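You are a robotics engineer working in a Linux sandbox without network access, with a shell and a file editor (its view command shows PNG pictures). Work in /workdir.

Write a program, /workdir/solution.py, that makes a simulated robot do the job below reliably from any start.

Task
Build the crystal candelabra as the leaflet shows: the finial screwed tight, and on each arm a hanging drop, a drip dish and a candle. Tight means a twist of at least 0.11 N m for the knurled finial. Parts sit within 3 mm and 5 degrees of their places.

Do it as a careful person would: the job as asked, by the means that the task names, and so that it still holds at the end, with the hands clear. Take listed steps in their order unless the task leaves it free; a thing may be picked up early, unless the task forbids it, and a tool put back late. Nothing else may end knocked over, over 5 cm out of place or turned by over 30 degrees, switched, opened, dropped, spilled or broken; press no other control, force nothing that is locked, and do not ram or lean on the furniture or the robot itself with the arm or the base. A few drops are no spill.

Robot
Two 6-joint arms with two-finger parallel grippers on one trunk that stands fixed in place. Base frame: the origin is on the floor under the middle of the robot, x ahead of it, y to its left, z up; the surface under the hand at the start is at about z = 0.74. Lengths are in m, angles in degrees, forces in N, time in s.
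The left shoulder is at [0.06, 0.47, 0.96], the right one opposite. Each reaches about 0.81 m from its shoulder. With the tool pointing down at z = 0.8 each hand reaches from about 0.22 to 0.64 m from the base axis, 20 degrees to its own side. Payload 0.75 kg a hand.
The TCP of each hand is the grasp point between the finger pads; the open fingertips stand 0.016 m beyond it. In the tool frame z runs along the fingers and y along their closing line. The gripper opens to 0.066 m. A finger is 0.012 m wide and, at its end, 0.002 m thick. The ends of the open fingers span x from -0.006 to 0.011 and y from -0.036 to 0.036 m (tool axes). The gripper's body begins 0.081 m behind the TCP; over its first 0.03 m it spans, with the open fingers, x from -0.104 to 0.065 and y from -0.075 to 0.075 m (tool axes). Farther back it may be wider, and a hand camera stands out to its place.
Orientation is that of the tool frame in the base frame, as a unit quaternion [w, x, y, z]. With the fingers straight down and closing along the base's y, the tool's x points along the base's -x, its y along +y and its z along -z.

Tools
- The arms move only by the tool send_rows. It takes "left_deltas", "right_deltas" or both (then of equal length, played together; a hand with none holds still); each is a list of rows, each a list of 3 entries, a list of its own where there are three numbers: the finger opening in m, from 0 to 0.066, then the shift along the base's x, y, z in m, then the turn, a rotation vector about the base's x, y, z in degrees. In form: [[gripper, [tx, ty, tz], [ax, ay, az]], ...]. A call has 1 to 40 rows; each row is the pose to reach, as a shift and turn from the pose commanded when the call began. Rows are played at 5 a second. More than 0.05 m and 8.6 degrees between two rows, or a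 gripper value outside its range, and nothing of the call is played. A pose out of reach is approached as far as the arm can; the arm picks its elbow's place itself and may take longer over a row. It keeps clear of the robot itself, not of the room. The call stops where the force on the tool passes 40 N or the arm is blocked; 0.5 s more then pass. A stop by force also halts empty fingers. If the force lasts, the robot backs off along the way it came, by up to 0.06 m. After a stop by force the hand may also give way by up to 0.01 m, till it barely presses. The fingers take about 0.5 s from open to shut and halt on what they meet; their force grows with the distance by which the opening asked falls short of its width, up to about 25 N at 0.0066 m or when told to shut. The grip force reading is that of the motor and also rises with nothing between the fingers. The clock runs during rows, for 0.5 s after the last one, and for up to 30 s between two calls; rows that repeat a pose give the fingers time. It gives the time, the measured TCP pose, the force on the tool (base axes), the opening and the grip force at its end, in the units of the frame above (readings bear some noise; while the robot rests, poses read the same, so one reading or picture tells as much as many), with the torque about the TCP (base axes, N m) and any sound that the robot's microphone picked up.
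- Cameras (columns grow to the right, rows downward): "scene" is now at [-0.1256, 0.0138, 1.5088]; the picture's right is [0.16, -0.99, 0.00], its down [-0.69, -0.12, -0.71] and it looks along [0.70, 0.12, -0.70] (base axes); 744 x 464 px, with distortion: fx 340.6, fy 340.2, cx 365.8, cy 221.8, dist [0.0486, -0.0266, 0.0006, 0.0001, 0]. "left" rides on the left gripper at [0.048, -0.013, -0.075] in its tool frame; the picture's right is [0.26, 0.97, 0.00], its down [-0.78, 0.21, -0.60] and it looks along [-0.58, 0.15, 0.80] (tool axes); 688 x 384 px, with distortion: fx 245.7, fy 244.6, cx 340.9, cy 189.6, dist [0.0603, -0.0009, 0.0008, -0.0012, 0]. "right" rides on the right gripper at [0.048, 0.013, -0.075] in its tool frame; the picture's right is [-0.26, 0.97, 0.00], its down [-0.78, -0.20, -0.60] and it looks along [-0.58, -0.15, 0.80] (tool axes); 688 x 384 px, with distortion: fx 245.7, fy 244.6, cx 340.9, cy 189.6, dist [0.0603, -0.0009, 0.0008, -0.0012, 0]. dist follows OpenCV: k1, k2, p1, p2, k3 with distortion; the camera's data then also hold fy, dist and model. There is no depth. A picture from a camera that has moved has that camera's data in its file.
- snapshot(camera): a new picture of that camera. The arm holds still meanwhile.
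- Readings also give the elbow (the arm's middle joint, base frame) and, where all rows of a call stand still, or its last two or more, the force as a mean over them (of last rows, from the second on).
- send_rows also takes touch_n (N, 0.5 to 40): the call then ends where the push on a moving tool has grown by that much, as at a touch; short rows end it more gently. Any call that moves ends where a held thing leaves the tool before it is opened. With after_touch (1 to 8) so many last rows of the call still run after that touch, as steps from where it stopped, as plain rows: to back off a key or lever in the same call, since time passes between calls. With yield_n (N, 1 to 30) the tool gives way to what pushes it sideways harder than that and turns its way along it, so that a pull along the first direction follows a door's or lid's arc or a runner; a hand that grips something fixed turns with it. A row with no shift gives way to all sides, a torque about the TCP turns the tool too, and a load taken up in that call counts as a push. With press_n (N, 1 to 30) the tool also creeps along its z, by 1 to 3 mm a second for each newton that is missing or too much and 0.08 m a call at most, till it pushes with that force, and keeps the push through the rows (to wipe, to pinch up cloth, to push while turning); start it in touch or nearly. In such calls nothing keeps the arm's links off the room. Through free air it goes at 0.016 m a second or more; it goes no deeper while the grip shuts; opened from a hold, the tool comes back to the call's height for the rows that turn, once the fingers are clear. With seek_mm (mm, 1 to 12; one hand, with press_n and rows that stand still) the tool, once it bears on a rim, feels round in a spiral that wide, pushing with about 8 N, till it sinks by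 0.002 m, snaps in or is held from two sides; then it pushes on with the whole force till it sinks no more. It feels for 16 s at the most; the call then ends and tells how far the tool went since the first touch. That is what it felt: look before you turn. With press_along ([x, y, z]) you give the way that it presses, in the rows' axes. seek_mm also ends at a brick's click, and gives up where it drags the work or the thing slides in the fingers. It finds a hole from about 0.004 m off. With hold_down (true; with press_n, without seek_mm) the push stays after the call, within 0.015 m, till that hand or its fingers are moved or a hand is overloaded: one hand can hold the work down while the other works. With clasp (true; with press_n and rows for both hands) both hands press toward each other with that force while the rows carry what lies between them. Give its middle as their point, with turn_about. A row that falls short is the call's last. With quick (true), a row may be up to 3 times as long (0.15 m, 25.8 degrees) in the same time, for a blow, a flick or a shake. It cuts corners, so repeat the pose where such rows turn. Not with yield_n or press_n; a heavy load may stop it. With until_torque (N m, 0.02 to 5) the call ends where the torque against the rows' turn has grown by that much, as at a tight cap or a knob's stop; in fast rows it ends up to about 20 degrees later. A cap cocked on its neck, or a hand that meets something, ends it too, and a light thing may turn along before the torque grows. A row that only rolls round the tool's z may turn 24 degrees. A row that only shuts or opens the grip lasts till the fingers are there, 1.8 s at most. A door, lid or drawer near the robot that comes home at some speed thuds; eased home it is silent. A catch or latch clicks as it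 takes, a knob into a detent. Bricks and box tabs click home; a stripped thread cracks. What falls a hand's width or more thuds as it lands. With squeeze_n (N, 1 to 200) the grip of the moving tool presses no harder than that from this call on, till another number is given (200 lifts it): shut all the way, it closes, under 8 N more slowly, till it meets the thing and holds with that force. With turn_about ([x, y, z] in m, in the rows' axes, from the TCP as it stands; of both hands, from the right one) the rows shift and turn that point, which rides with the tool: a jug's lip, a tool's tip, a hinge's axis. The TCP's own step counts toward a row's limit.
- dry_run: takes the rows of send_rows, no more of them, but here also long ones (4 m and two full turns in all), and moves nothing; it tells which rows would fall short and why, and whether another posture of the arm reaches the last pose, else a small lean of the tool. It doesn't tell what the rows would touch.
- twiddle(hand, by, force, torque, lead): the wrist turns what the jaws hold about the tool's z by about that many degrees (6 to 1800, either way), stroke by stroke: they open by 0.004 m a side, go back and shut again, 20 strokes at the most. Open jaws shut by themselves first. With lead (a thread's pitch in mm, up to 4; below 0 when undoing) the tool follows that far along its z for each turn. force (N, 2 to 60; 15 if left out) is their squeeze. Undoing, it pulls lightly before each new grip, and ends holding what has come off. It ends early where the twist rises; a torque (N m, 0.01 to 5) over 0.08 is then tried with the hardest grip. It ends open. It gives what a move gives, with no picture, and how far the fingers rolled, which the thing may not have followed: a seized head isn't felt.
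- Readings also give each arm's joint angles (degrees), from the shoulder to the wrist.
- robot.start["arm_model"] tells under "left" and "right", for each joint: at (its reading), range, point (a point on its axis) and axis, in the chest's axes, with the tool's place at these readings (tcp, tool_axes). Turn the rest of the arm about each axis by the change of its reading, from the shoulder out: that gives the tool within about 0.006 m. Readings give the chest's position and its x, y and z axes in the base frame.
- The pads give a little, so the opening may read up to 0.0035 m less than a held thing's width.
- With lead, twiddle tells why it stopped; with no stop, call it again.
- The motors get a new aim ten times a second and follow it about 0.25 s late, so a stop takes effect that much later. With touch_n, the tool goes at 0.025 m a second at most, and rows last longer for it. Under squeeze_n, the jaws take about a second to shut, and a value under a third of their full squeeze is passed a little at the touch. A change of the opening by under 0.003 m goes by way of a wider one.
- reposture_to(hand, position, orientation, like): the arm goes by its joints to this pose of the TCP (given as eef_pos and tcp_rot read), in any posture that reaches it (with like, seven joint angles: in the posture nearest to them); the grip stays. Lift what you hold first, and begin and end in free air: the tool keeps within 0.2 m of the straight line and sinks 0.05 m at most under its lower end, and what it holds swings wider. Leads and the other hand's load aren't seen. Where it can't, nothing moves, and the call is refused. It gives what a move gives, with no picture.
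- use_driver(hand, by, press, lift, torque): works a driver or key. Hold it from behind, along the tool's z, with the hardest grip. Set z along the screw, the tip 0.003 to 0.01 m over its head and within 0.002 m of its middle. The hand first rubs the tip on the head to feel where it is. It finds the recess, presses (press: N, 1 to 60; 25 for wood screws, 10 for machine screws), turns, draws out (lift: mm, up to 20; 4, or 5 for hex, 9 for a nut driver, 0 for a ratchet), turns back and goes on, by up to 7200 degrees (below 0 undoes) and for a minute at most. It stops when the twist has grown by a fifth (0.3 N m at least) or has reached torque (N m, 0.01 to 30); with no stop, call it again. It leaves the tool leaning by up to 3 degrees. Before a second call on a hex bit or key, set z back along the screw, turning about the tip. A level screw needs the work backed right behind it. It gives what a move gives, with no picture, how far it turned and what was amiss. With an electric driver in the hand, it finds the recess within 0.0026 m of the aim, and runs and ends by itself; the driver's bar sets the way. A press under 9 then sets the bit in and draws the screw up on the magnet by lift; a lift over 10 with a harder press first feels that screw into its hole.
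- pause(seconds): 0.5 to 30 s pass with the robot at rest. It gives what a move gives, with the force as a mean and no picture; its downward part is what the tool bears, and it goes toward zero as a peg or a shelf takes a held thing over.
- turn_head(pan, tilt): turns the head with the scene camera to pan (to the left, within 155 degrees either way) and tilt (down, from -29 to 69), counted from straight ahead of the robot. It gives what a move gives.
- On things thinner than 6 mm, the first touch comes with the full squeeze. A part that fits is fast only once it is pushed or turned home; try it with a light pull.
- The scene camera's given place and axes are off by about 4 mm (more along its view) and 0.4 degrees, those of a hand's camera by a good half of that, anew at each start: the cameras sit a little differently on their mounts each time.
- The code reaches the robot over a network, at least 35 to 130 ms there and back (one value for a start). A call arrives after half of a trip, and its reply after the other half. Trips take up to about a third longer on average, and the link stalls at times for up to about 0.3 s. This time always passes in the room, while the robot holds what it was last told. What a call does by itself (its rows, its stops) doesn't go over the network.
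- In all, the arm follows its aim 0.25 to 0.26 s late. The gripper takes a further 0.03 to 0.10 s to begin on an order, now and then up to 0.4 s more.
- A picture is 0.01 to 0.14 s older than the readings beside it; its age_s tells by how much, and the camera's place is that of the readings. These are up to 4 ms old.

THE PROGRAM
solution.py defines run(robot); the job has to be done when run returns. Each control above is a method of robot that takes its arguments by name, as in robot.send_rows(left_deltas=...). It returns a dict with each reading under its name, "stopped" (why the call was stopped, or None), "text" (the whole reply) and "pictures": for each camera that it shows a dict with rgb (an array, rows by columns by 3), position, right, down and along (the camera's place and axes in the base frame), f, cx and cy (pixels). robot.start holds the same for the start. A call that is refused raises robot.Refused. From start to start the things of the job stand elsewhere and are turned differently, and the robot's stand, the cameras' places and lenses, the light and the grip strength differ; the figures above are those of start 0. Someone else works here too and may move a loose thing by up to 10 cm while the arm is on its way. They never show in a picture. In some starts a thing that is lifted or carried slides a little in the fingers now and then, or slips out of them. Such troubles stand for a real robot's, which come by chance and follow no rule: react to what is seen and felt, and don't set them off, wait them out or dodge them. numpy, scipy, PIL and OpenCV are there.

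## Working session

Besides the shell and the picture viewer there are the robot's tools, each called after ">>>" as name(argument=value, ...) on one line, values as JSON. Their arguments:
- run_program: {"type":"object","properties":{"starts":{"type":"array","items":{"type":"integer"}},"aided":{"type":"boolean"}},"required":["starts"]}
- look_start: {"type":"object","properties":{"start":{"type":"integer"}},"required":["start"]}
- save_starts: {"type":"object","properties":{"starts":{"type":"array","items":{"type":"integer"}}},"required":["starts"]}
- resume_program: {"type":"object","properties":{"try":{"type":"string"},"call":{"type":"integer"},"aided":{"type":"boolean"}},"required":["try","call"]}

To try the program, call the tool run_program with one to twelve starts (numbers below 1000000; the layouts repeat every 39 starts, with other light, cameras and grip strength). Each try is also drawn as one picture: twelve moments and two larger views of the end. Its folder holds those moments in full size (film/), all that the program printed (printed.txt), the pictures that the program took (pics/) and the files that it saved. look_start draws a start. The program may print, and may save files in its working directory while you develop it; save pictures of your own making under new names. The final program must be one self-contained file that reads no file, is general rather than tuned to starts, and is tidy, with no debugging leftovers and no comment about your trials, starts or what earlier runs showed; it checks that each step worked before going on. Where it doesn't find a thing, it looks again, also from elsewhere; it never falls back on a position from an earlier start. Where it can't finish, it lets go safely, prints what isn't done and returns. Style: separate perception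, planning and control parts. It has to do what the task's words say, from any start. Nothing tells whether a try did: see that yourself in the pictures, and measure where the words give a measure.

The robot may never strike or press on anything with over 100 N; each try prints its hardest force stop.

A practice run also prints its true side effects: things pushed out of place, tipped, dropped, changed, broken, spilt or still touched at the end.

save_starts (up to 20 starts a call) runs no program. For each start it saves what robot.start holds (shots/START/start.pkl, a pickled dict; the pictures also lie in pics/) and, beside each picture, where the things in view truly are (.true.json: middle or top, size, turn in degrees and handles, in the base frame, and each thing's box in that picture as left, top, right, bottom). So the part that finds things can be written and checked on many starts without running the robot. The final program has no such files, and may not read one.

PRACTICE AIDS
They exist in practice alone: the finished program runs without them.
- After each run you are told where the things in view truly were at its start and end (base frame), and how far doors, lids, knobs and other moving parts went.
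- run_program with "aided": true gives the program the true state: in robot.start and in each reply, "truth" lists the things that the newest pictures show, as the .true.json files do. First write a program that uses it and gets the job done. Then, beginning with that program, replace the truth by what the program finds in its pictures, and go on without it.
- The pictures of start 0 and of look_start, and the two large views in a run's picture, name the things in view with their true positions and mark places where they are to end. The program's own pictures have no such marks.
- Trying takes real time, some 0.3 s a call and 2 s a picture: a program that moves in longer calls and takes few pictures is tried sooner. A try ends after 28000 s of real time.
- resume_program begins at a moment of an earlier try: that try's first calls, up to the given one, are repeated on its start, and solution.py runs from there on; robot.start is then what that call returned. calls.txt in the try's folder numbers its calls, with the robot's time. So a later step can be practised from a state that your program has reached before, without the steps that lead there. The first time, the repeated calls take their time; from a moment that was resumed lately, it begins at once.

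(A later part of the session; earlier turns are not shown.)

View /tmp/a.png

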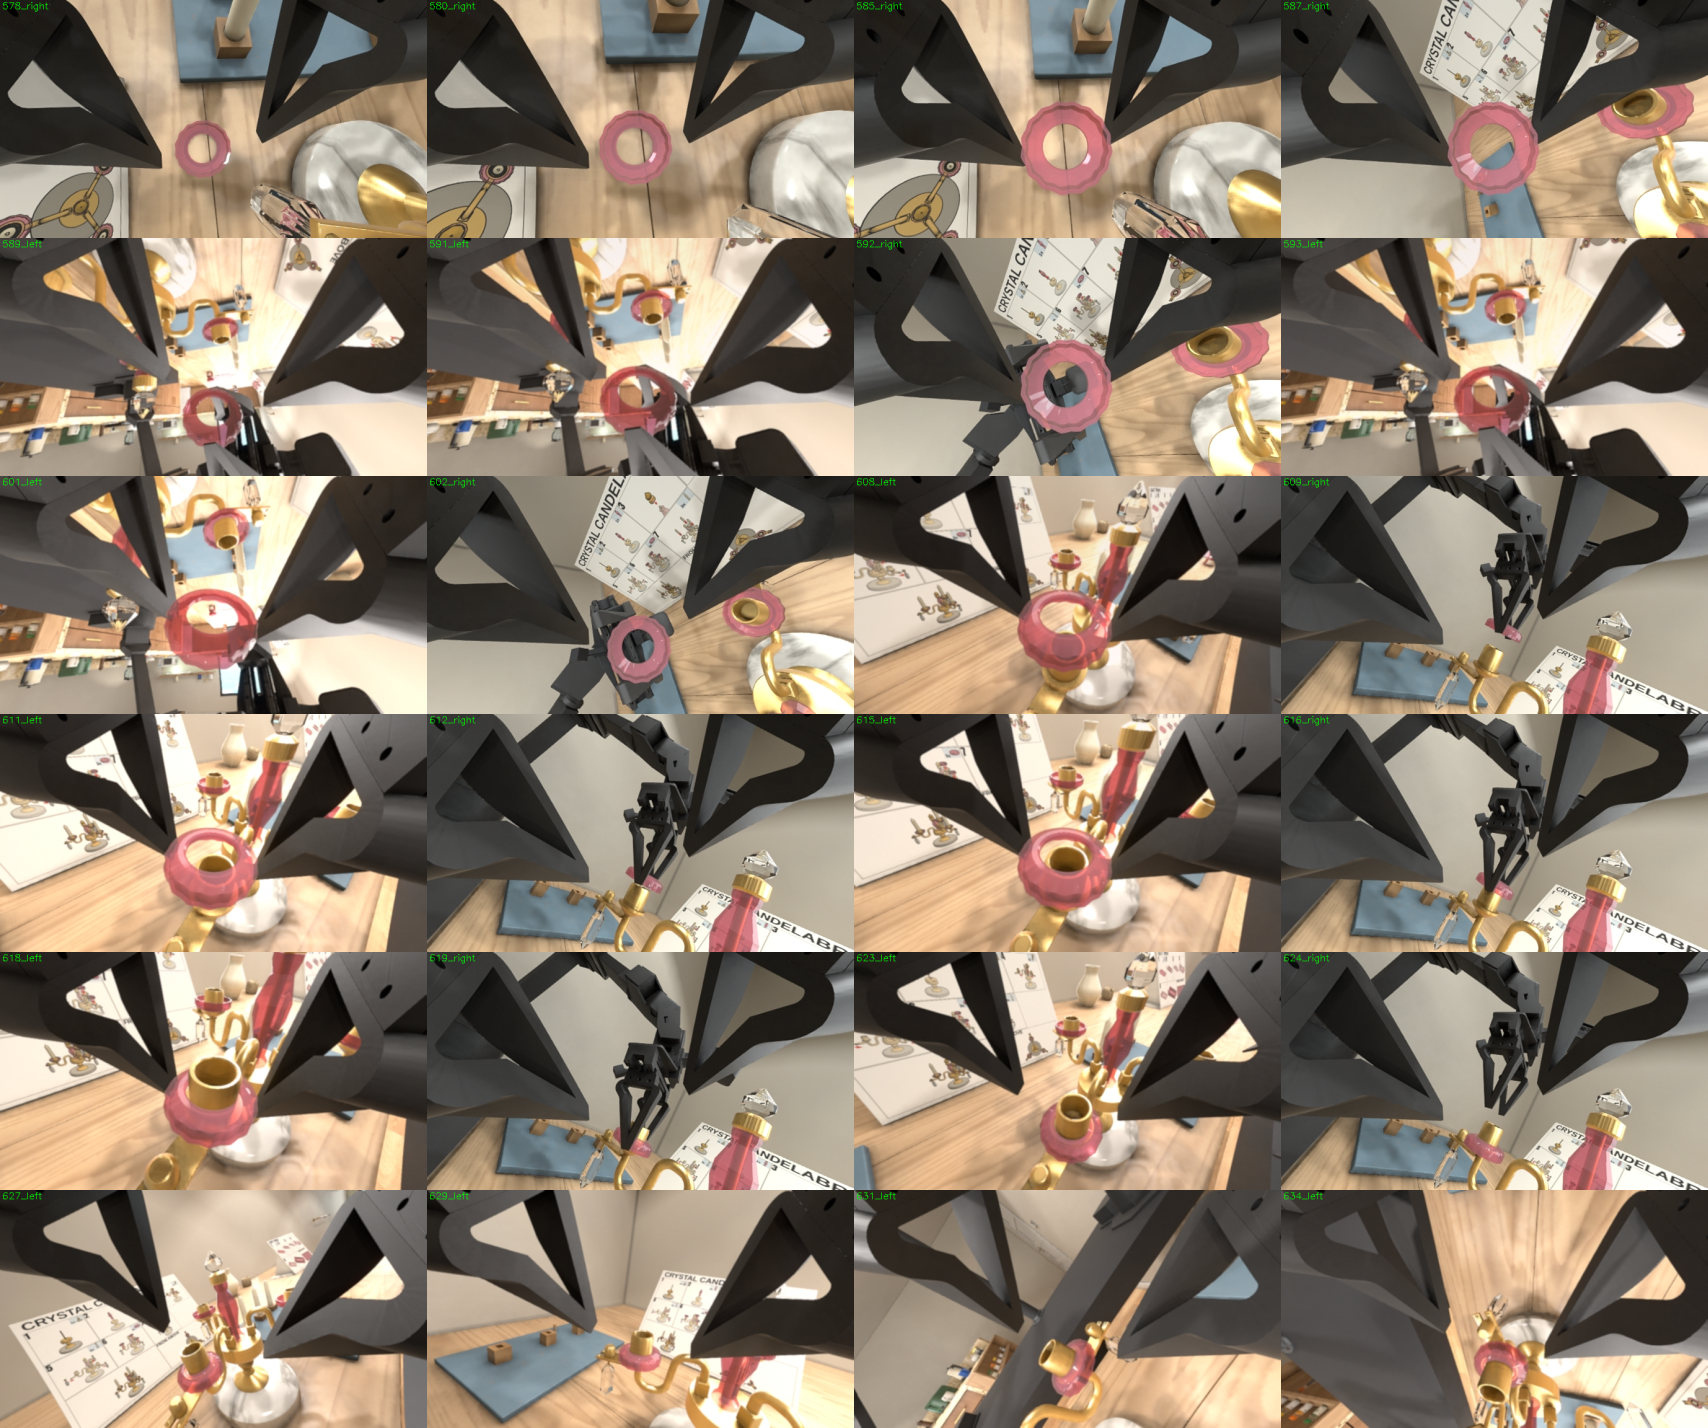

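```bash
cd /workdir; ls src; wc -l src/*; cmp solution.py backup/solution_028.py && echo same; grep -n "def \|^class " src/*.py | head -300
```

```text
00_head.py
10_geometry.py
20_models.py
30_pictures.py
32_world.py
40_finding.py
50_planning.py
60_control.py
70_skills.py
80_job.py
    19 src/00_head.py
   157 src/10_geometry.py
   377 src/20_models.py
   312 src/30_pictures.py
   333 src/32_world.py
   269 src/40_finding.py
   694 src/50_planning.py
   162 src/60_control.py
   521 src/70_skills.py
   205 src/80_job.py
  3049 total
same
src/10_geometry.py:11:def unit(v):
src/10_geometry.py:16:def length(v):
src/10_geometry.py:20:def rotation(vector):
src/10_geometry.py:25:def rotation_vector(matrix):
src/10_geometry.py:29:def about(axis, degrees):
src/10_geometry.py:33:def pose(position=(0, 0, 0), turn=np.eye(3)):
src/10_geometry.py:40:def inverse(frame):
src/10_geometry.py:45:def apply(frame, points):
src/10_geometry.py:51:def shifted(frame, shift):
src/10_geometry.py:55:def nudged(frame, step):
src/10_geometry.py:60:def difference(frame, reference):
src/10_geometry.py:65:def turned_about(frame, turn, point):
src/10_geometry.py:69:def angle_between(a, b):
src/10_geometry.py:73:def aligning(a, b):
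src/10_geometry.py:81:def skew(v):
src/10_geometry.py:85:def sphere_gaps(centres, radii, others, other_radii):
src/10_geometry.py:91:def screened(eyes, points, balls):
src/10_geometry.py:99:class Mesh:
src/10_geometry.py:102:    def __init__(self, *pieces):
src/10_geometry.py:120:def skin(rings, material):
src/10_geometry.py:131:def lathe(profile, material, at=(0, 0, 0), sides=24):
src/10_geometry.py:140:def slab(profile, material, at=(0, 0, 0), turn=0):
src/10_geometry.py:146:def box(xs, ys, zs, material):
src/10_geometry.py:151:def tube(path, radius, material, sides=10):
src/20_models.py:18:class Grasp:
src/20_models.py:27:    def opening(self):
src/20_models.py:31:def grasps_at(spot, width, leans, cost=0.0, axis=Z, turns=(0,), pad=PAD, handicap=0.0):
src/20_models.py:41:class Kind:
src/20_models.py:52:    def material(self):
src/20_models.py:56:    def grasps(self):
src/20_models.py:58:        def gap(grasp, opening, back):
src/20_models.py:65:    def costs(self):
src/20_models.py:69:    def spins(self):
src/20_models.py:74:    def holding_hands(self):
src/20_models.py:79:    def partners(self, index):
src/20_models.py:87:    def core(self):
src/20_models.py:95:    def attitudes(self):
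src/20_models.py:105:    def steady_turns(self):
src/20_models.py:116:    def surface(self):
src/20_models.py:126:    def cell(self):
src/20_models.py:130:    def shell(self):
src/20_models.py:136:    def distances(self):
src/20_models.py:147:    def distance(self, points):
src/20_models.py:157:def fork():
src/20_models.py:164:def board(*blocks):
src/20_models.py:241:def finished(stand):
src/20_models.py:248:def way_in(kind):
src/20_models.py:253:def short_of(kind, distance):
src/20_models.py:274:def shoulder(side):
src/20_models.py:278:def handedness(side):
src/20_models.py:282:def turns_about(axis, degrees):
src/20_models.py:292:def linkage(side, joints):
src/20_models.py:303:def forward(side, joints):
src/20_models.py:307:def joints_for(side, tools):
src/20_models.py:324:def joint_room(joints):
src/20_models.py:328:def levers(side, joints, point):
src/20_models.py:334:def strain(side, joints, point, force):
src/20_models.py:339:def lead(side, joints, directions, weight):
src/20_models.py:348:def finger_section(z):
src/20_models.py:354:def finger_spheres():
src/20_models.py:369:def hand_spheres(opening):
src/20_models.py:375:def working_hand(width):
src/30_pictures.py:11:def ramp(values, low, high):
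src/30_pictures.py:15:def sample(image, places):
src/30_pictures.py:20:def given_frame(data):
src/30_pictures.py:26:class Picture:
src/30_pictures.py:29:    def __init__(self, camera, data, postures):
src/30_pictures.py:43:    def colour_cues(self):
src/30_pictures.py:59:    def warmth(self):
src/30_pictures.py:64:    def likely(self, material):
src/30_pictures.py:71:    def project(self, points):
src/30_pictures.py:74:    def rays(self, pixels):
src/30_pictures.py:77:    def shows(self, pixels):
src/30_pictures.py:82:    def slope_map(self, material):
src/30_pictures.py:97:class Outline:
src/30_pictures.py:105:    def __len__(self):
src/30_pictures.py:108:    def __getitem__(self, which):
src/30_pictures.py:112:class View:
src/30_pictures.py:115:    def __init__(self, picture, frame, solids=(), balls=np.zeros((0, 4))):
src/30_pictures.py:120:    def pixels(self, points):
src/30_pictures.py:123:    def from_above(self, image, height):
src/30_pictures.py:129:    def may_show(self, mesh, place):
src/30_pictures.py:134:    def facets(self, mesh, place):
src/30_pictures.py:142:    def hidden(self, pixels, depths, own, key):
src/30_pictures.py:157:    def outline(self, mesh, place, key=None, most=260):
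src/30_pictures.py:186:    def flow(self, points, pivot):
src/30_pictures.py:193:    def edges_near(self, line, reach):
src/30_pictures.py:214:    def likeness(self, line, pixels):
src/30_pictures.py:224:def best_sample(score, mean, root, rounds=6, count=500):
src/30_pictures.py:236:class Fit:
src/30_pictures.py:249:    def sound(self):
src/30_pictures.py:254:    def amiss(self):
src/30_pictures.py:260:    def testimony(self):
src/30_pictures.py:267:def fit_model(kind, guess, spread, views, key=None):
src/30_pictures.py:279:        def score(steps):
src/32_world.py:8:def spread_of(shift, turn):
src/32_world.py:13:def turned_spread(spread, turn):
src/32_world.py:18:def lever(offset):
src/32_world.py:24:class Body:
src/32_world.py:34:    def frame(self):
src/32_world.py:38:    def middle(self):
src/32_world.py:42:    def root(self):
src/32_world.py:45:    def correct(self, error):
src/32_world.py:48:    def motion(self, point, size):
src/32_world.py:56:class Limb:
src/32_world.py:61:    def __init__(self, side, joints, opening):
src/32_world.py:66:    def frame(self):
src/32_world.py:69:    def linkage(self, joints):
src/32_world.py:73:    def joints_for(self, tools):
src/32_world.py:80:    def spheres(self, joints, opening):
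src/32_world.py:88:    def correct(self, error):
src/32_world.py:91:    def motion(self, point, size):
src/32_world.py:99:def finger_mesh(opening, margin=0.0):
src/32_world.py:101:    def section(z):
src/32_world.py:112:class Sighting:
src/32_world.py:119:def evident(body, pictures, least):
src/32_world.py:125:def disputed(body, pictures):
src/32_world.py:129:class World:
src/32_world.py:132:    def __init__(self, postures):
src/32_world.py:137:    def enrol(self, node, spread):
src/32_world.py:143:    def mount_camera(self, name, local):
src/32_world.py:147:    def add(self, kind, frame, spread):
src/32_world.py:151:    def remove(self, body):
src/32_world.py:156:    def held_by(self, limb):
src/32_world.py:159:    def all(self, *kinds):
src/32_world.py:162:    def missing(self, kind):
src/32_world.py:165:    def crowded(self, kind, frame):
src/32_world.py:171:    def floor(self, points):
src/32_world.py:177:    def on_the_table(self, points):
src/32_world.py:183:    def near_the_work(self, points):
src/32_world.py:187:    def relative_motion(self, node, reference, point):
src/32_world.py:191:    def fuse(self, rows, information, pull, floor):
src/32_world.py:200:    def loosen(self, body, spread):
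src/32_world.py:207:    def play(body, pivot, spread):
src/32_world.py:212:    def grip(self, limb, body, grasp):
src/32_world.py:222:    def place(self, body, local, spread, pivot=np.zeros(3)):
src/32_world.py:228:    def attach(self, body, parent):
src/32_world.py:236:    def set_postures(self, postures):
src/32_world.py:247:    def postures(self):
src/32_world.py:250:    def view(self, picture, without=()):
src/32_world.py:265:    def sighting(self, view, body, slack):
src/32_world.py:276:    def surprise(self, sightings):
src/32_world.py:283:    def measure(self, views, body, slack):
src/32_world.py:299:    def observe(self, pictures, slacks={}):
src/32_world.py:322:    def observe_fingers(self, picture):
src/40_finding.py:10:def find_boards(view):
src/40_finding.py:18:    def match(turn):
src/40_finding.py:34:def find_leaflet(view):
src/40_finding.py:50:def find_stand(view):
src/40_finding.py:63:def socket_turn(views, stand):
src/40_finding.py:80:def arms_turn(view, stand, arms):
src/40_finding.py:82:    def score(turn):
src/40_finding.py:91:class Verdict:
src/40_finding.py:97:class Search:
src/40_finding.py:100:    def __init__(self, world, pictures, without=()):
src/40_finding.py:113:    def explain(free, facets, materials):
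src/40_finding.py:118:    def votes(self, material):
src/40_finding.py:131:    def spots(self, votes, most=8):
src/40_finding.py:140:    def rested(self, kind, frames):
src/40_finding.py:145:    def lookalikes(self, kind, frame):
src/40_finding.py:151:    def proposals(self, kind, turns, wobble):
src/40_finding.py:158:        def score(frames):
src/40_finding.py:179:    def verdict(self, kind, guess, spread):
src/40_finding.py:192:    def ranked(self, kind, guesses):
src/40_finding.py:196:    def move(self, body, fit):
src/40_finding.py:202:    def accept(self, kind, fit, sure=False):
src/40_finding.py:212:    def in_holders(self, kind):
src/40_finding.py:219:    def anywhere(self, kind, attitude, enough):
src/40_finding.py:230:    def reconsider(self, body, guesses, margin=0.0):
src/40_finding.py:242:    def reconsider_loose(self, body):
src/40_finding.py:248:    def unexplained(self):
src/40_finding.py:253:    def run(self, enough):
src/40_finding.py:262:def distinct(kind, frames, apart, most):
src/50_planning.py:13:def backed(tools, distance, way=Z):
src/50_planning.py:18:def gripping(kind, frame, grasps):
src/50_planning.py:23:def slants(count):
src/50_planning.py:29:def shortfall(value, wanted):
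src/50_planning.py:34:def min_cost(options):
src/50_planning.py:39:class Choice:
src/50_planning.py:48:    def standoff(self):
src/50_planning.py:53:class Seat:
src/50_planning.py:64:    def frame(self):
src/50_planning.py:68:    def rest(self):
src/50_planning.py:73:    def misfit(self):
src/50_planning.py:79:    def filled(self):
src/50_planning.py:85:    def empty(self):
src/50_planning.py:90:class Placing:
src/50_planning.py:93:    def __init__(self, body, seat, tool):
src/50_planning.py:99:    def tool(self, offset):
src/50_planning.py:104:    def tip(self):
src/50_planning.py:109:    def way(self):
src/50_planning.py:113:    def offset(self):
src/50_planning.py:118:    def beyond(self):
src/50_planning.py:122:    def depth(self):
src/50_planning.py:127:    def aside(self):
src/50_planning.py:132:    def entered(self):
src/50_planning.py:137:class Room:
src/50_planning.py:141:    def __init__(self):
src/50_planning.py:145:    def cover(self, points):
src/50_planning.py:151:    def distance(self, points):
src/50_planning.py:162:class Planner:
src/50_planning.py:165:    def __init__(self, world, room):
src/50_planning.py:169:    def loose(self, *kinds):
src/50_planning.py:172:    def solids(self, carrier=None, skip=()):
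src/50_planning.py:177:    def gaps(centres, radii, solids, room=None):
src/50_planning.py:189:    def arm_gaps(self, limb, joints, opening, solids):
src/50_planning.py:195:    def travel_gaps(self, limb, joints, opening):
src/50_planning.py:207:    def other(self, limb):
src/50_planning.py:210:    def way_out(self, limb, joints, opening, random):
src/50_planning.py:226:    def posts(self, limb, goal, opening):
src/50_planning.py:243:    def route(self, limb, goal, opening):
src/50_planning.py:254:        def clearance(a, b):
src/50_planning.py:259:        def clear(a, b, margin, growth):
src/50_planning.py:279:    def rate(self, limb, grasps, stages, solids):
src/50_planning.py:300:    def cheapest(limb, grasps, costs, tools, seat=None):
src/50_planning.py:304:    def pickings(self, limb, body, solids):
src/50_planning.py:311:    def tight_pickings(self, limb, body, solids):
src/50_planning.py:323:    def placings(self, limb, kind, grasps, seats, solids):
src/50_planning.py:338:    def deliveries(self, limb, body, grasp, seats):
src/50_planning.py:344:    def worth(self, kind, seats, solids, passes=2):
src/50_planning.py:349:        def by_handover(later):
src/50_planning.py:357:    def picks(self, bodies, solids, worth=None):
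src/50_planning.py:371:    def best_picks(self, bodies, seats):
src/50_planning.py:376:    def hindrances(self, cost, targets):
src/50_planning.py:392:    def hindering(self, bodies):
src/50_planning.py:396:    def later_solids(self, kind):
src/50_planning.py:401:    def overshadowed(self):
src/50_planning.py:403:        def worsens(body):
src/50_planning.py:408:    def grudge(self, choice, body):
src/50_planning.py:413:    def mendings(self, seat):
src/50_planning.py:422:    def outlook(self, frame, kinds):
src/50_planning.py:431:        def cost(kind, local):
src/50_planning.py:440:    def in_the_way(self, stand, goal):
src/50_planning.py:446:    def mounted(self, stand, shift):
src/50_planning.py:450:    def possible_shifts(self, stand, shifts):
src/50_planning.py:463:    def sweeps(self, stand, shift):
src/50_planning.py:468:    def stand_goal(self, stand, kinds, may_stay=True):
src/50_planning.py:487:    def freeing_site(self, stand, bodies, kinds):
src/50_planning.py:505:    def stand_holds(self, stand, goal, skip=()):
src/50_planning.py:522:    def stand_leg(self, stand, site, skip=()):
src/50_planning.py:531:    def free_spots(self, body):
src/50_planning.py:545:    def off_track(self, points):
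src/50_planning.py:551:    def resting_places(self, limb, body, seats=()):
src/50_planning.py:560:    def rests(self, limb, body, seats, turns, doubts):
src/50_planning.py:584:    def handover(self, giver, body, worth):
src/50_planning.py:608:    def meeting(self, giver, body, tool, grasp):
src/50_planning.py:632:    def screwings(self, finial):
src/50_planning.py:640:    def roll_range(self, limb, skip):
src/50_planning.py:648:    def viewpoints(self, limb, point, distances, dislike, busy=np.zeros((0, 4))):
src/50_planning.py:670:    def lookouts(self, limb, point, distance, sights):
src/50_planning.py:672:        def dislike(eyes):
src/50_planning.py:678:    def side_views(self, worker, placing):
src/50_planning.py:690:        def dislike(eyes):
src/60_control.py:8:class Setback(Exception):
src/60_control.py:12:def tool_reading(reply, side):
src/60_control.py:16:def posture_reading(reply, side):
src/60_control.py:20:class Hand:
src/60_control.py:23:    def __init__(self, rig, side):
src/60_control.py:32:    def load(self):
src/60_control.py:35:    def aim(self, joints, directions=0):
src/60_control.py:39:    def play(self, commands, **options):
src/60_control.py:53:    def jump(self, joints):
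src/60_control.py:60:    def drive(self, commands):
src/60_control.py:65:    def follow(self, path, pace=0.035):
src/60_control.py:76:    def postures(self, tools):
src/60_control.py:83:    def slide(self, tool, pace=0.008):
src/60_control.py:90:    def miss(self, tool, point=PAD):
src/60_control.py:94:    def settle(self, tool, tolerance, point=PAD, loose=np.zeros(3)):
src/60_control.py:102:    def press(self, tools, point, forces):
src/60_control.py:112:    def haul(self, tool, force):
src/60_control.py:118:    def roll(self, degrees, pace, push, **options):
src/60_control.py:124:    def rest(self):
src/60_control.py:128:    def grip(self, opening, **options):
src/60_control.py:133:def between(side, start, goal, pace):
src/60_control.py:142:class Rig:
src/60_control.py:145:    def __init__(self, robot):
src/60_control.py:150:    def call(self, name, **arguments):
src/60_control.py:158:    def picture(self, camera):
src/70_skills.py:22:def parked(side):
src/70_skills.py:27:def spiral(way, radii):
src/70_skills.py:32:class Skills:
src/70_skills.py:35:    def __init__(self, robot):
src/70_skills.py:41:    def other(self, hand):
src/70_skills.py:46:    def go(self, hand, joints, opening=None):
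src/70_skills.py:54:    def park(self, *hands):
src/70_skills.py:59:    def go_first(self, moves):
src/70_skills.py:68:    def go_and_see(self, hand, viewpoints):
src/70_skills.py:71:    def approach(self, options):
src/70_skills.py:81:    def back_off(self, hand, shift):
src/70_skills.py:90:    def look(self, hand, *loose, witness=None, pushed=None):
src/70_skills.py:99:    def glance(self):
src/70_skills.py:102:    def overview(self):
src/70_skills.py:106:    def inspect(self, point, distance, count, sights, *loose):
src/70_skills.py:118:    def examine(self, body):
src/70_skills.py:130:    def wake(self):
src/70_skills.py:157:    def cover(self):
src/70_skills.py:161:    def survey(self):
src/70_skills.py:170:    def hunt(self, pictures):
src/70_skills.py:195:    def lose(self, body, why):
src/70_skills.py:199:    def forget(self, body):
```

```bash
cd /workdir; cat src/70_skills.py | sed -n 1,300p
```

```text
# ======================================================================================================================
# Skills: looking, taking, passing on and putting
# ======================================================================================================================

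LOOSE = spread_of([3, 3, 1], [2, 2, 4])  # how far a loose thing may have shifted unnoticed
SLIP = spread_of([2.5, 0.3, 2.5], [0.7, 6, 3])  # a held thing in the fingers
ROCKING, AT_REST = spread_of(0.3, [2.5, 1.2, 1.2]), spread_of([0.4, 0.4, 0.2], [0.9, 0.4, 0.5])  # an arm in its socket
SEATED = {kind: spread_of([0.7, 0.7, 1.5], 1.3) for kind in PARTS} | {ARM: AT_REST, DROP: spread_of([2.5, 0.7, 0.4], 1)}
HEAD_POSES = (7, 45), (0, 55), (22, 42), (-12, 42)
HEADROOM = 0.13  # the height of parts that have not been found yet
RELIEF = 6.5  # N of the stand's weight that a hand takes while it slides it
NECK = 0.0205  # the opening below which the stand's stem is about to slip out of the fingers
TORQUE = 0.17  # N m, for a finial that needs 0.11
HOVER = 0.004  # the gap from which a part starts to feel for its opening
STRIDES = {COLUMN: 0.12, ARM: 0.007, DROP: 0.012, DISH: 0.03, CANDLE: 0.011}  # how far a part goes in between two looks
FEELS = {COLUMN: 2, FINIAL: 2, ARM: 2, DROP: 0.8, DISH: 1.6, CANDLE: 2}  # N, to find the opening
PUSHES = {COLUMN: 3, ARM: 3, DROP: 0.7, DISH: 2, CANDLE: 4.5}  # N, to seat the part


def parked(side):
    outward = -handedness(side)
    return joints_for(side, pose((0.26, 0.48 * outward, 1.1), about(Z, 10 * outward) @ about(Y, 170)))[0]


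def spiral(way, radii):
    """Offsets that circle round a direction at these radii, nine to a turn."""
    return np.asarray(radii)[:, None] * turns_about(2, 40 * np.arange(len(radii)))[:, :, 0] @ aligning(Z, way).T


class Skills:
    """Each skill looks, plans and moves, checks its result, and raises a Setback if that is not as it should be."""

    def __init__(self, robot):
        self.rig = Rig(robot)
        self.world, self.hands, self.room = self.rig.world, self.rig.hands, Room()
        self.planner = Planner(self.world, self.room)
        self.lost_at = []

    def other(self, hand):
        return self.hands[self.planner.other(hand.limb).side]

    # Moving

    def go(self, hand, joints, opening=None):
        """Goes to a posture if there is a free way, and tells so; the empty fingers may change their opening meanwhile."""
        path = self.planner.route(hand.limb, joints, max(hand.limb.opening, opening or 0))
        if path is not None:
            hand.opening = hand.opening if opening is None else opening
            hand.follow(path)
        return path is not None

    def park(self, *hands):
        for hand in 2 * hands:
            if np.abs(hand.limb.joints - parked(hand.side)).max() > 4:
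                self.go(hand, parked(hand.side))

    def go_first(self, moves):
        """Makes the first of the moves, each (hand, tool frame, opening), that has a free way; returns its index."""
        for index, (hand, tool, opening) in enumerate(moves):
            if self.other(hand).load is None:
                self.park(self.other(hand))
            if self.go(hand, hand.limb.joints_for(tool)[0], opening):
                return index
        raise Setback("no arm finds a free way there")

    def go_and_see(self, hand, viewpoints):
        return any(self.go(hand, joints, WIDE_OPEN) for joints in viewpoints[:16:4])

    def approach(self, options):
        """Goes to the standoff of the first of the options, each (choice, body), that has a free way, and returns it."""
        options = options[:8]
        try:
            return options[self.go_first([(self.hands[choice.limb.side], choice.standoff, choice.grasp.opening)
                                          for choice, _ in options])]
        except Setback:
            self.planner.failures += [(body.kind, choice.tool) for choice, body in options[::3]]
            raise

    def back_off(self, hand, shift):
        """A short straight retreat, as far as the arm gets."""
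        for share in (1, 0.5):
            with suppress(Setback):
                return hand.slide(shifted(hand.limb.frame, share * shift), 0.014)
        hand.rest()

    # Looking

    def look(self, hand, *loose, witness=None, pushed=None):
        """Pictures from the hand's camera and the witness's; held things, the named ones and a pushed arm may have shifted."""
        slacks = {body: LOOSE for body in loose}
        if pushed is not None and pushed.kind is ARM:
            slacks[pushed] = self.world.play(pushed, pushed.frame, ROCKING)
        slacks.update({body: self.world.play(body, body.parent.frame @ pose(PAD), SLIP) for body in self.world.bodies
                       if isinstance(body.parent, Limb)})
        return self.world.observe([self.rig.picture(each.side) for each in (hand, witness) if each is not None], slacks)

    def glance(self):
        return self.world.observe([self.rig.picture("scene")])[0]

    def overview(self):
        self.park(*self.hands.values())
        return self.glance()

    def inspect(self, point, distance, count, sights, *loose):
        """Pictures of a point from directions that are not among the earlier sights."""
        pictures = []
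        for hand in sorted(self.hands.values(), key=lambda hand: length(shoulder(hand.side) - point)):
            while len(pictures) < count and hand.load is None:
                self.park(self.other(hand))
                if not self.go_and_see(hand, self.planner.lookouts(hand.limb, point, distance, sights)):
                    break
                pictures += self.look(hand, *loose)
                sights.append(unit(point - self.world.cameras[hand.side].frame[:3, 3]))
        return pictures

    def examine(self, body):
        """Close pictures from several sides settle which way round a loose part lies."""
        pictures, sights = [], []
        for count in (3, 2):
            pictures += self.inspect(body.middle, 0.18, count, sights, body)
            merit = Search(self.world, pictures, [body]).reconsider_loose(body) if pictures else 1
            if not merit:
                self.lose(body, "is not where it seemed to be")
            if merit > 0.55:
                break
        body.sure = True

    def wake(self):
        """Lifts the arms out of the head camera's view, and finds the boards and the stand."""
        for side, hand in self.hands.items():
            self.world.observe_fingers(Picture(side, self.rig.robot.start["pictures"][side], self.world.postures()))
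        for side, hand in self.hands.items():
            hand.follow([np.clip(hand.limb.joints - [0, 25, 0, 0, 0, 0], JOINT_LOW, JOINT_HIGH)])
            hand.jump(parked(side))
            self.room.cover(hand.limb.spheres(hand.limb.joints, WIDE_OPEN)[0])
        for pan, tilt in HEAD_POSES:
            self.rig.call("turn_head", pan=pan, tilt=tilt)
            self.world.cameras.pop("scene", None)
            picture = self.rig.picture("scene")
            view = self.world.view(picture)
            boards = find_boards(view)
            if boards:
                break
        else:
            raise Setback("the two boards are not to be seen")
        self.room.leaflet = find_leaflet(view)
        for kind, frame in boards:
            self.world.add(kind, frame, spread_of([8, 8, 0.3], [0.1, 0.1, 2]))
        stand = self.world.add(STAND, find_stand(view), spread_of([8, 8, 0.3], [0.1, 0.1, 5]))
        stand.local = stand.local @ pose(turn=about(Z, socket_turn([view], stand)[0]))
        self.world.observe([picture])
        self.cover()
        return picture

    def cover(self):
        for body in self.world.bodies:
            self.room.cover(apply(body.frame, body.kind.mesh.vertices * ((2.5, 2.5, 1) if body.kind is STAND else 1)))

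    def survey(self):
        """Pictures that cover the boards and the table beside them."""
        pictures = []
        for board, outward in zip(self.world.all(ARM_BOARD) + self.world.all(CANDLE_BOARD), (Y, -Y)):
            middle, sights = board.frame[:3, 3] + 0.03 * Z, []
            for offset in (0.1 * outward - 0.05 * X, 0.1 * outward + 0.07 * X, 0.05 * X - 0.04 * outward, -0.07 * X):
                pictures += self.inspect(middle + offset, 0.31, 1, sights)
        return pictures

    def hunt(self, pictures):
        """Looks for missing parts: where they were lost, then all over, then wherever their colour shows."""
        missing = lambda: any(self.world.missing(kind) for kind in PARTS)
        self.room.floor, visited = TABLE + HEADROOM, []
        try:
            pictures = pictures or [self.overview()]
            for point in self.lost_at:
                pictures += self.inspect(np.r_[point[:2], TABLE + 0.03], 0.28, 3, [])
            if self.lost_at:
                Search(self.world, pictures).run(0.62)
            if missing():
                pictures += self.survey()
            for enough in (0.62, 0.6, 0.58, 0.56, 0.53, 0.5):
                search = Search(self.world, pictures[:1] + pictures[1:][-14:])
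                search.run(enough)
                if not missing():
                    break
                spots = [spot for spot in search.unexplained() if sum(length(spot - old) < 0.05 for old in visited) < 2]
                if spots:
                    visited.append(min(spots, key=lambda spot: sum(length(spot - old) < 0.05 for old in visited)))
                    pictures += self.inspect(np.r_[visited[-1][:2], TABLE + 0.03], 0.24, 3, [])
        finally:
            self.room.floor, self.lost_at = TABLE, []
            self.cover()

    def lose(self, body, why):
        self.forget(body)
        raise Setback(f"the {body.kind.name} {why}")

    def forget(self, body):
        """A part is gone from its place; the stand is kept, as it is never far."""
        if body.kind is not STAND:
            self.lost_at.append(body.middle)
            self.world.remove(body)

    # Taking

    def close_in(self, hand, body, choice):
        """From the standoff, brings the fingers round the body as it is seen from there, and shuts them."""
        relative = inverse(body.frame) @ choice.tool
        try:
            for back, tolerance in ((0.022, 0.003), (0, 0.0012)):
                if disputed(body, self.look(hand, body)) and isinstance(body.parent, Limb):
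                    self.check_load(self.other(hand), hand)
                if body.misses and body.parent is None:
                    self.lose(body, "is no longer where it was")
                tool = body.frame @ relative
                if length((tool - choice.tool)[:3, 3]) > 0.012 or angle_between(tool[:3, 2], choice.tool[:3, 2]) > 14:
                    raise Setback(f"the {body.kind.name} does not lie as expected")
                hand.slide(backed(tool, back, choice.way), 0.012)
                hand.settle(backed(tool, back, choice.way), tolerance)
            hand.grip(0)
            if not -2 < (hand.limb.opening - choice.grasp.width) / body.kind.leeway < 1:
                raise Setback(f"the fingers missed the {body.kind.name}")
        except Setback:
            if body in self.world.bodies:
                self.planner.failures.append((body.kind, choice.tool))
                body.sure = False
            self.let_go(hand, choice.grasp.opening, choice.way)
            raise
        hand.grasp, hand.width, hand.troubles = choice.grasp, hand.limb.opening, 0

    def let_go(self, hand, opening, way=Z):
        hand.rest()
        hand.grip(opening)
        self.back_off(hand, -0.05 * hand.limb.frame[:3, :3] @ way)

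    def seize(self, options):
        """Grips a thing by the first of these ways that is open; returns the hand and the choice."""
        choice, body = self.approach(options)
        hand = self.hands[choice.limb.side]
        self.close_in(hand, body, choice)
        if body.kind is not STAND:
            self.world.grip(hand.limb, body, choice.grasp)
        return hand, choice

    def take(self, bodies, seats):
        """Picks up one of the loose parts, in a way that suits one of the seats."""
        hand, _ = self.seize(self.planner.best_picks(bodies, seats))
        hand.slide(shifted(hand.limb.frame, LIFT * Z))
        self.check_load(hand)

    def check_load(self, hand, witness=None, pushed=None):
        """Makes sure that the hand still holds its part, and sees how it lies in the fingers, where it may have swung."""
        body = hand.load
        if hand.limb.opening < 0.004:
            self.lose(body, "has left the fingers")
        pictures = self.look(hand, witness=witness, pushed=pushed)
        if body.misses or not body.sure or disputed(body, pictures):
            pad, closing, body.sure = apply(hand.limb.frame, PAD), hand.limb.frame[:3, 1], True
            swings = [turned_about(frame, about(closing, angle), pad) for angle in range(-90, 91, 10)
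                      for frame in (body.frame, hand.limb.frame @ inverse(hand.grasp.frame))]
            Search(self.world, pictures, [body]).reconsider(body, distinct(body.kind, np.array(swings), 0.002, 40), 0.1)

    def pass_on(self, giver, choice, tool):
        """Holds the part out at this tool frame, and lets the other hand take it."""
        taker, body = self.other(giver), giver.load
        relative = inverse(tool @ body.local) @ choice.tool
        self.go_first([(giver, tool, None)])
        self.check_load(giver)
        choice.tool = body.frame @ relative
        self.seize([(choice, body)])
        self.let_go(giver, min(giver.width + SPARE, WIDE_OPEN))
        self.check_load(taker, giver)
        self.park(giver)

    # Putting

    def set_down(self, hand, choices=None):
        """Puts the held part on the first of the resting places that has a free way."""
        body, choices = hand.load, choices or self.planner.resting_places(hand.limb, hand.load)
        place = choices[self.go_first([(hand, shifted(choice.tool, LIFT * Z), None) for choice in choices])].tool @ body.local
        hand.slide(shifted(place, 0.008 * Z) @ inverse(body.local))
        self.check_load(hand)
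        hand.slide(shifted(place, -0.001 * Z) @ inverse(body.local), 0.003)
        self.world.attach(body, None)
        self.world.loosen(body, LOOSE)
        body.sure = False
        self.let_go(hand, min(hand.width + SPARE, WIDE_OPEN))
        self.look(hand, body)
        self.cover()

    def put(self, hand, choices):
        """Brings the held part onto the first of the seats that has a free way, and lets go of it."""
        placings = [Placing(hand.load, choice.seat, choice.tool) for choice in choices]
        index = self.go_first([(hand, placing.tool(short_of(hand.load.kind, WAITING)), None) for placing in placings])
        self.work_in(hand, placings[index], True)

    def mend(self, seat, removable):
        """Grips a part that is not home on its seat, and works it in again."""
        seat.mendings += 1
```

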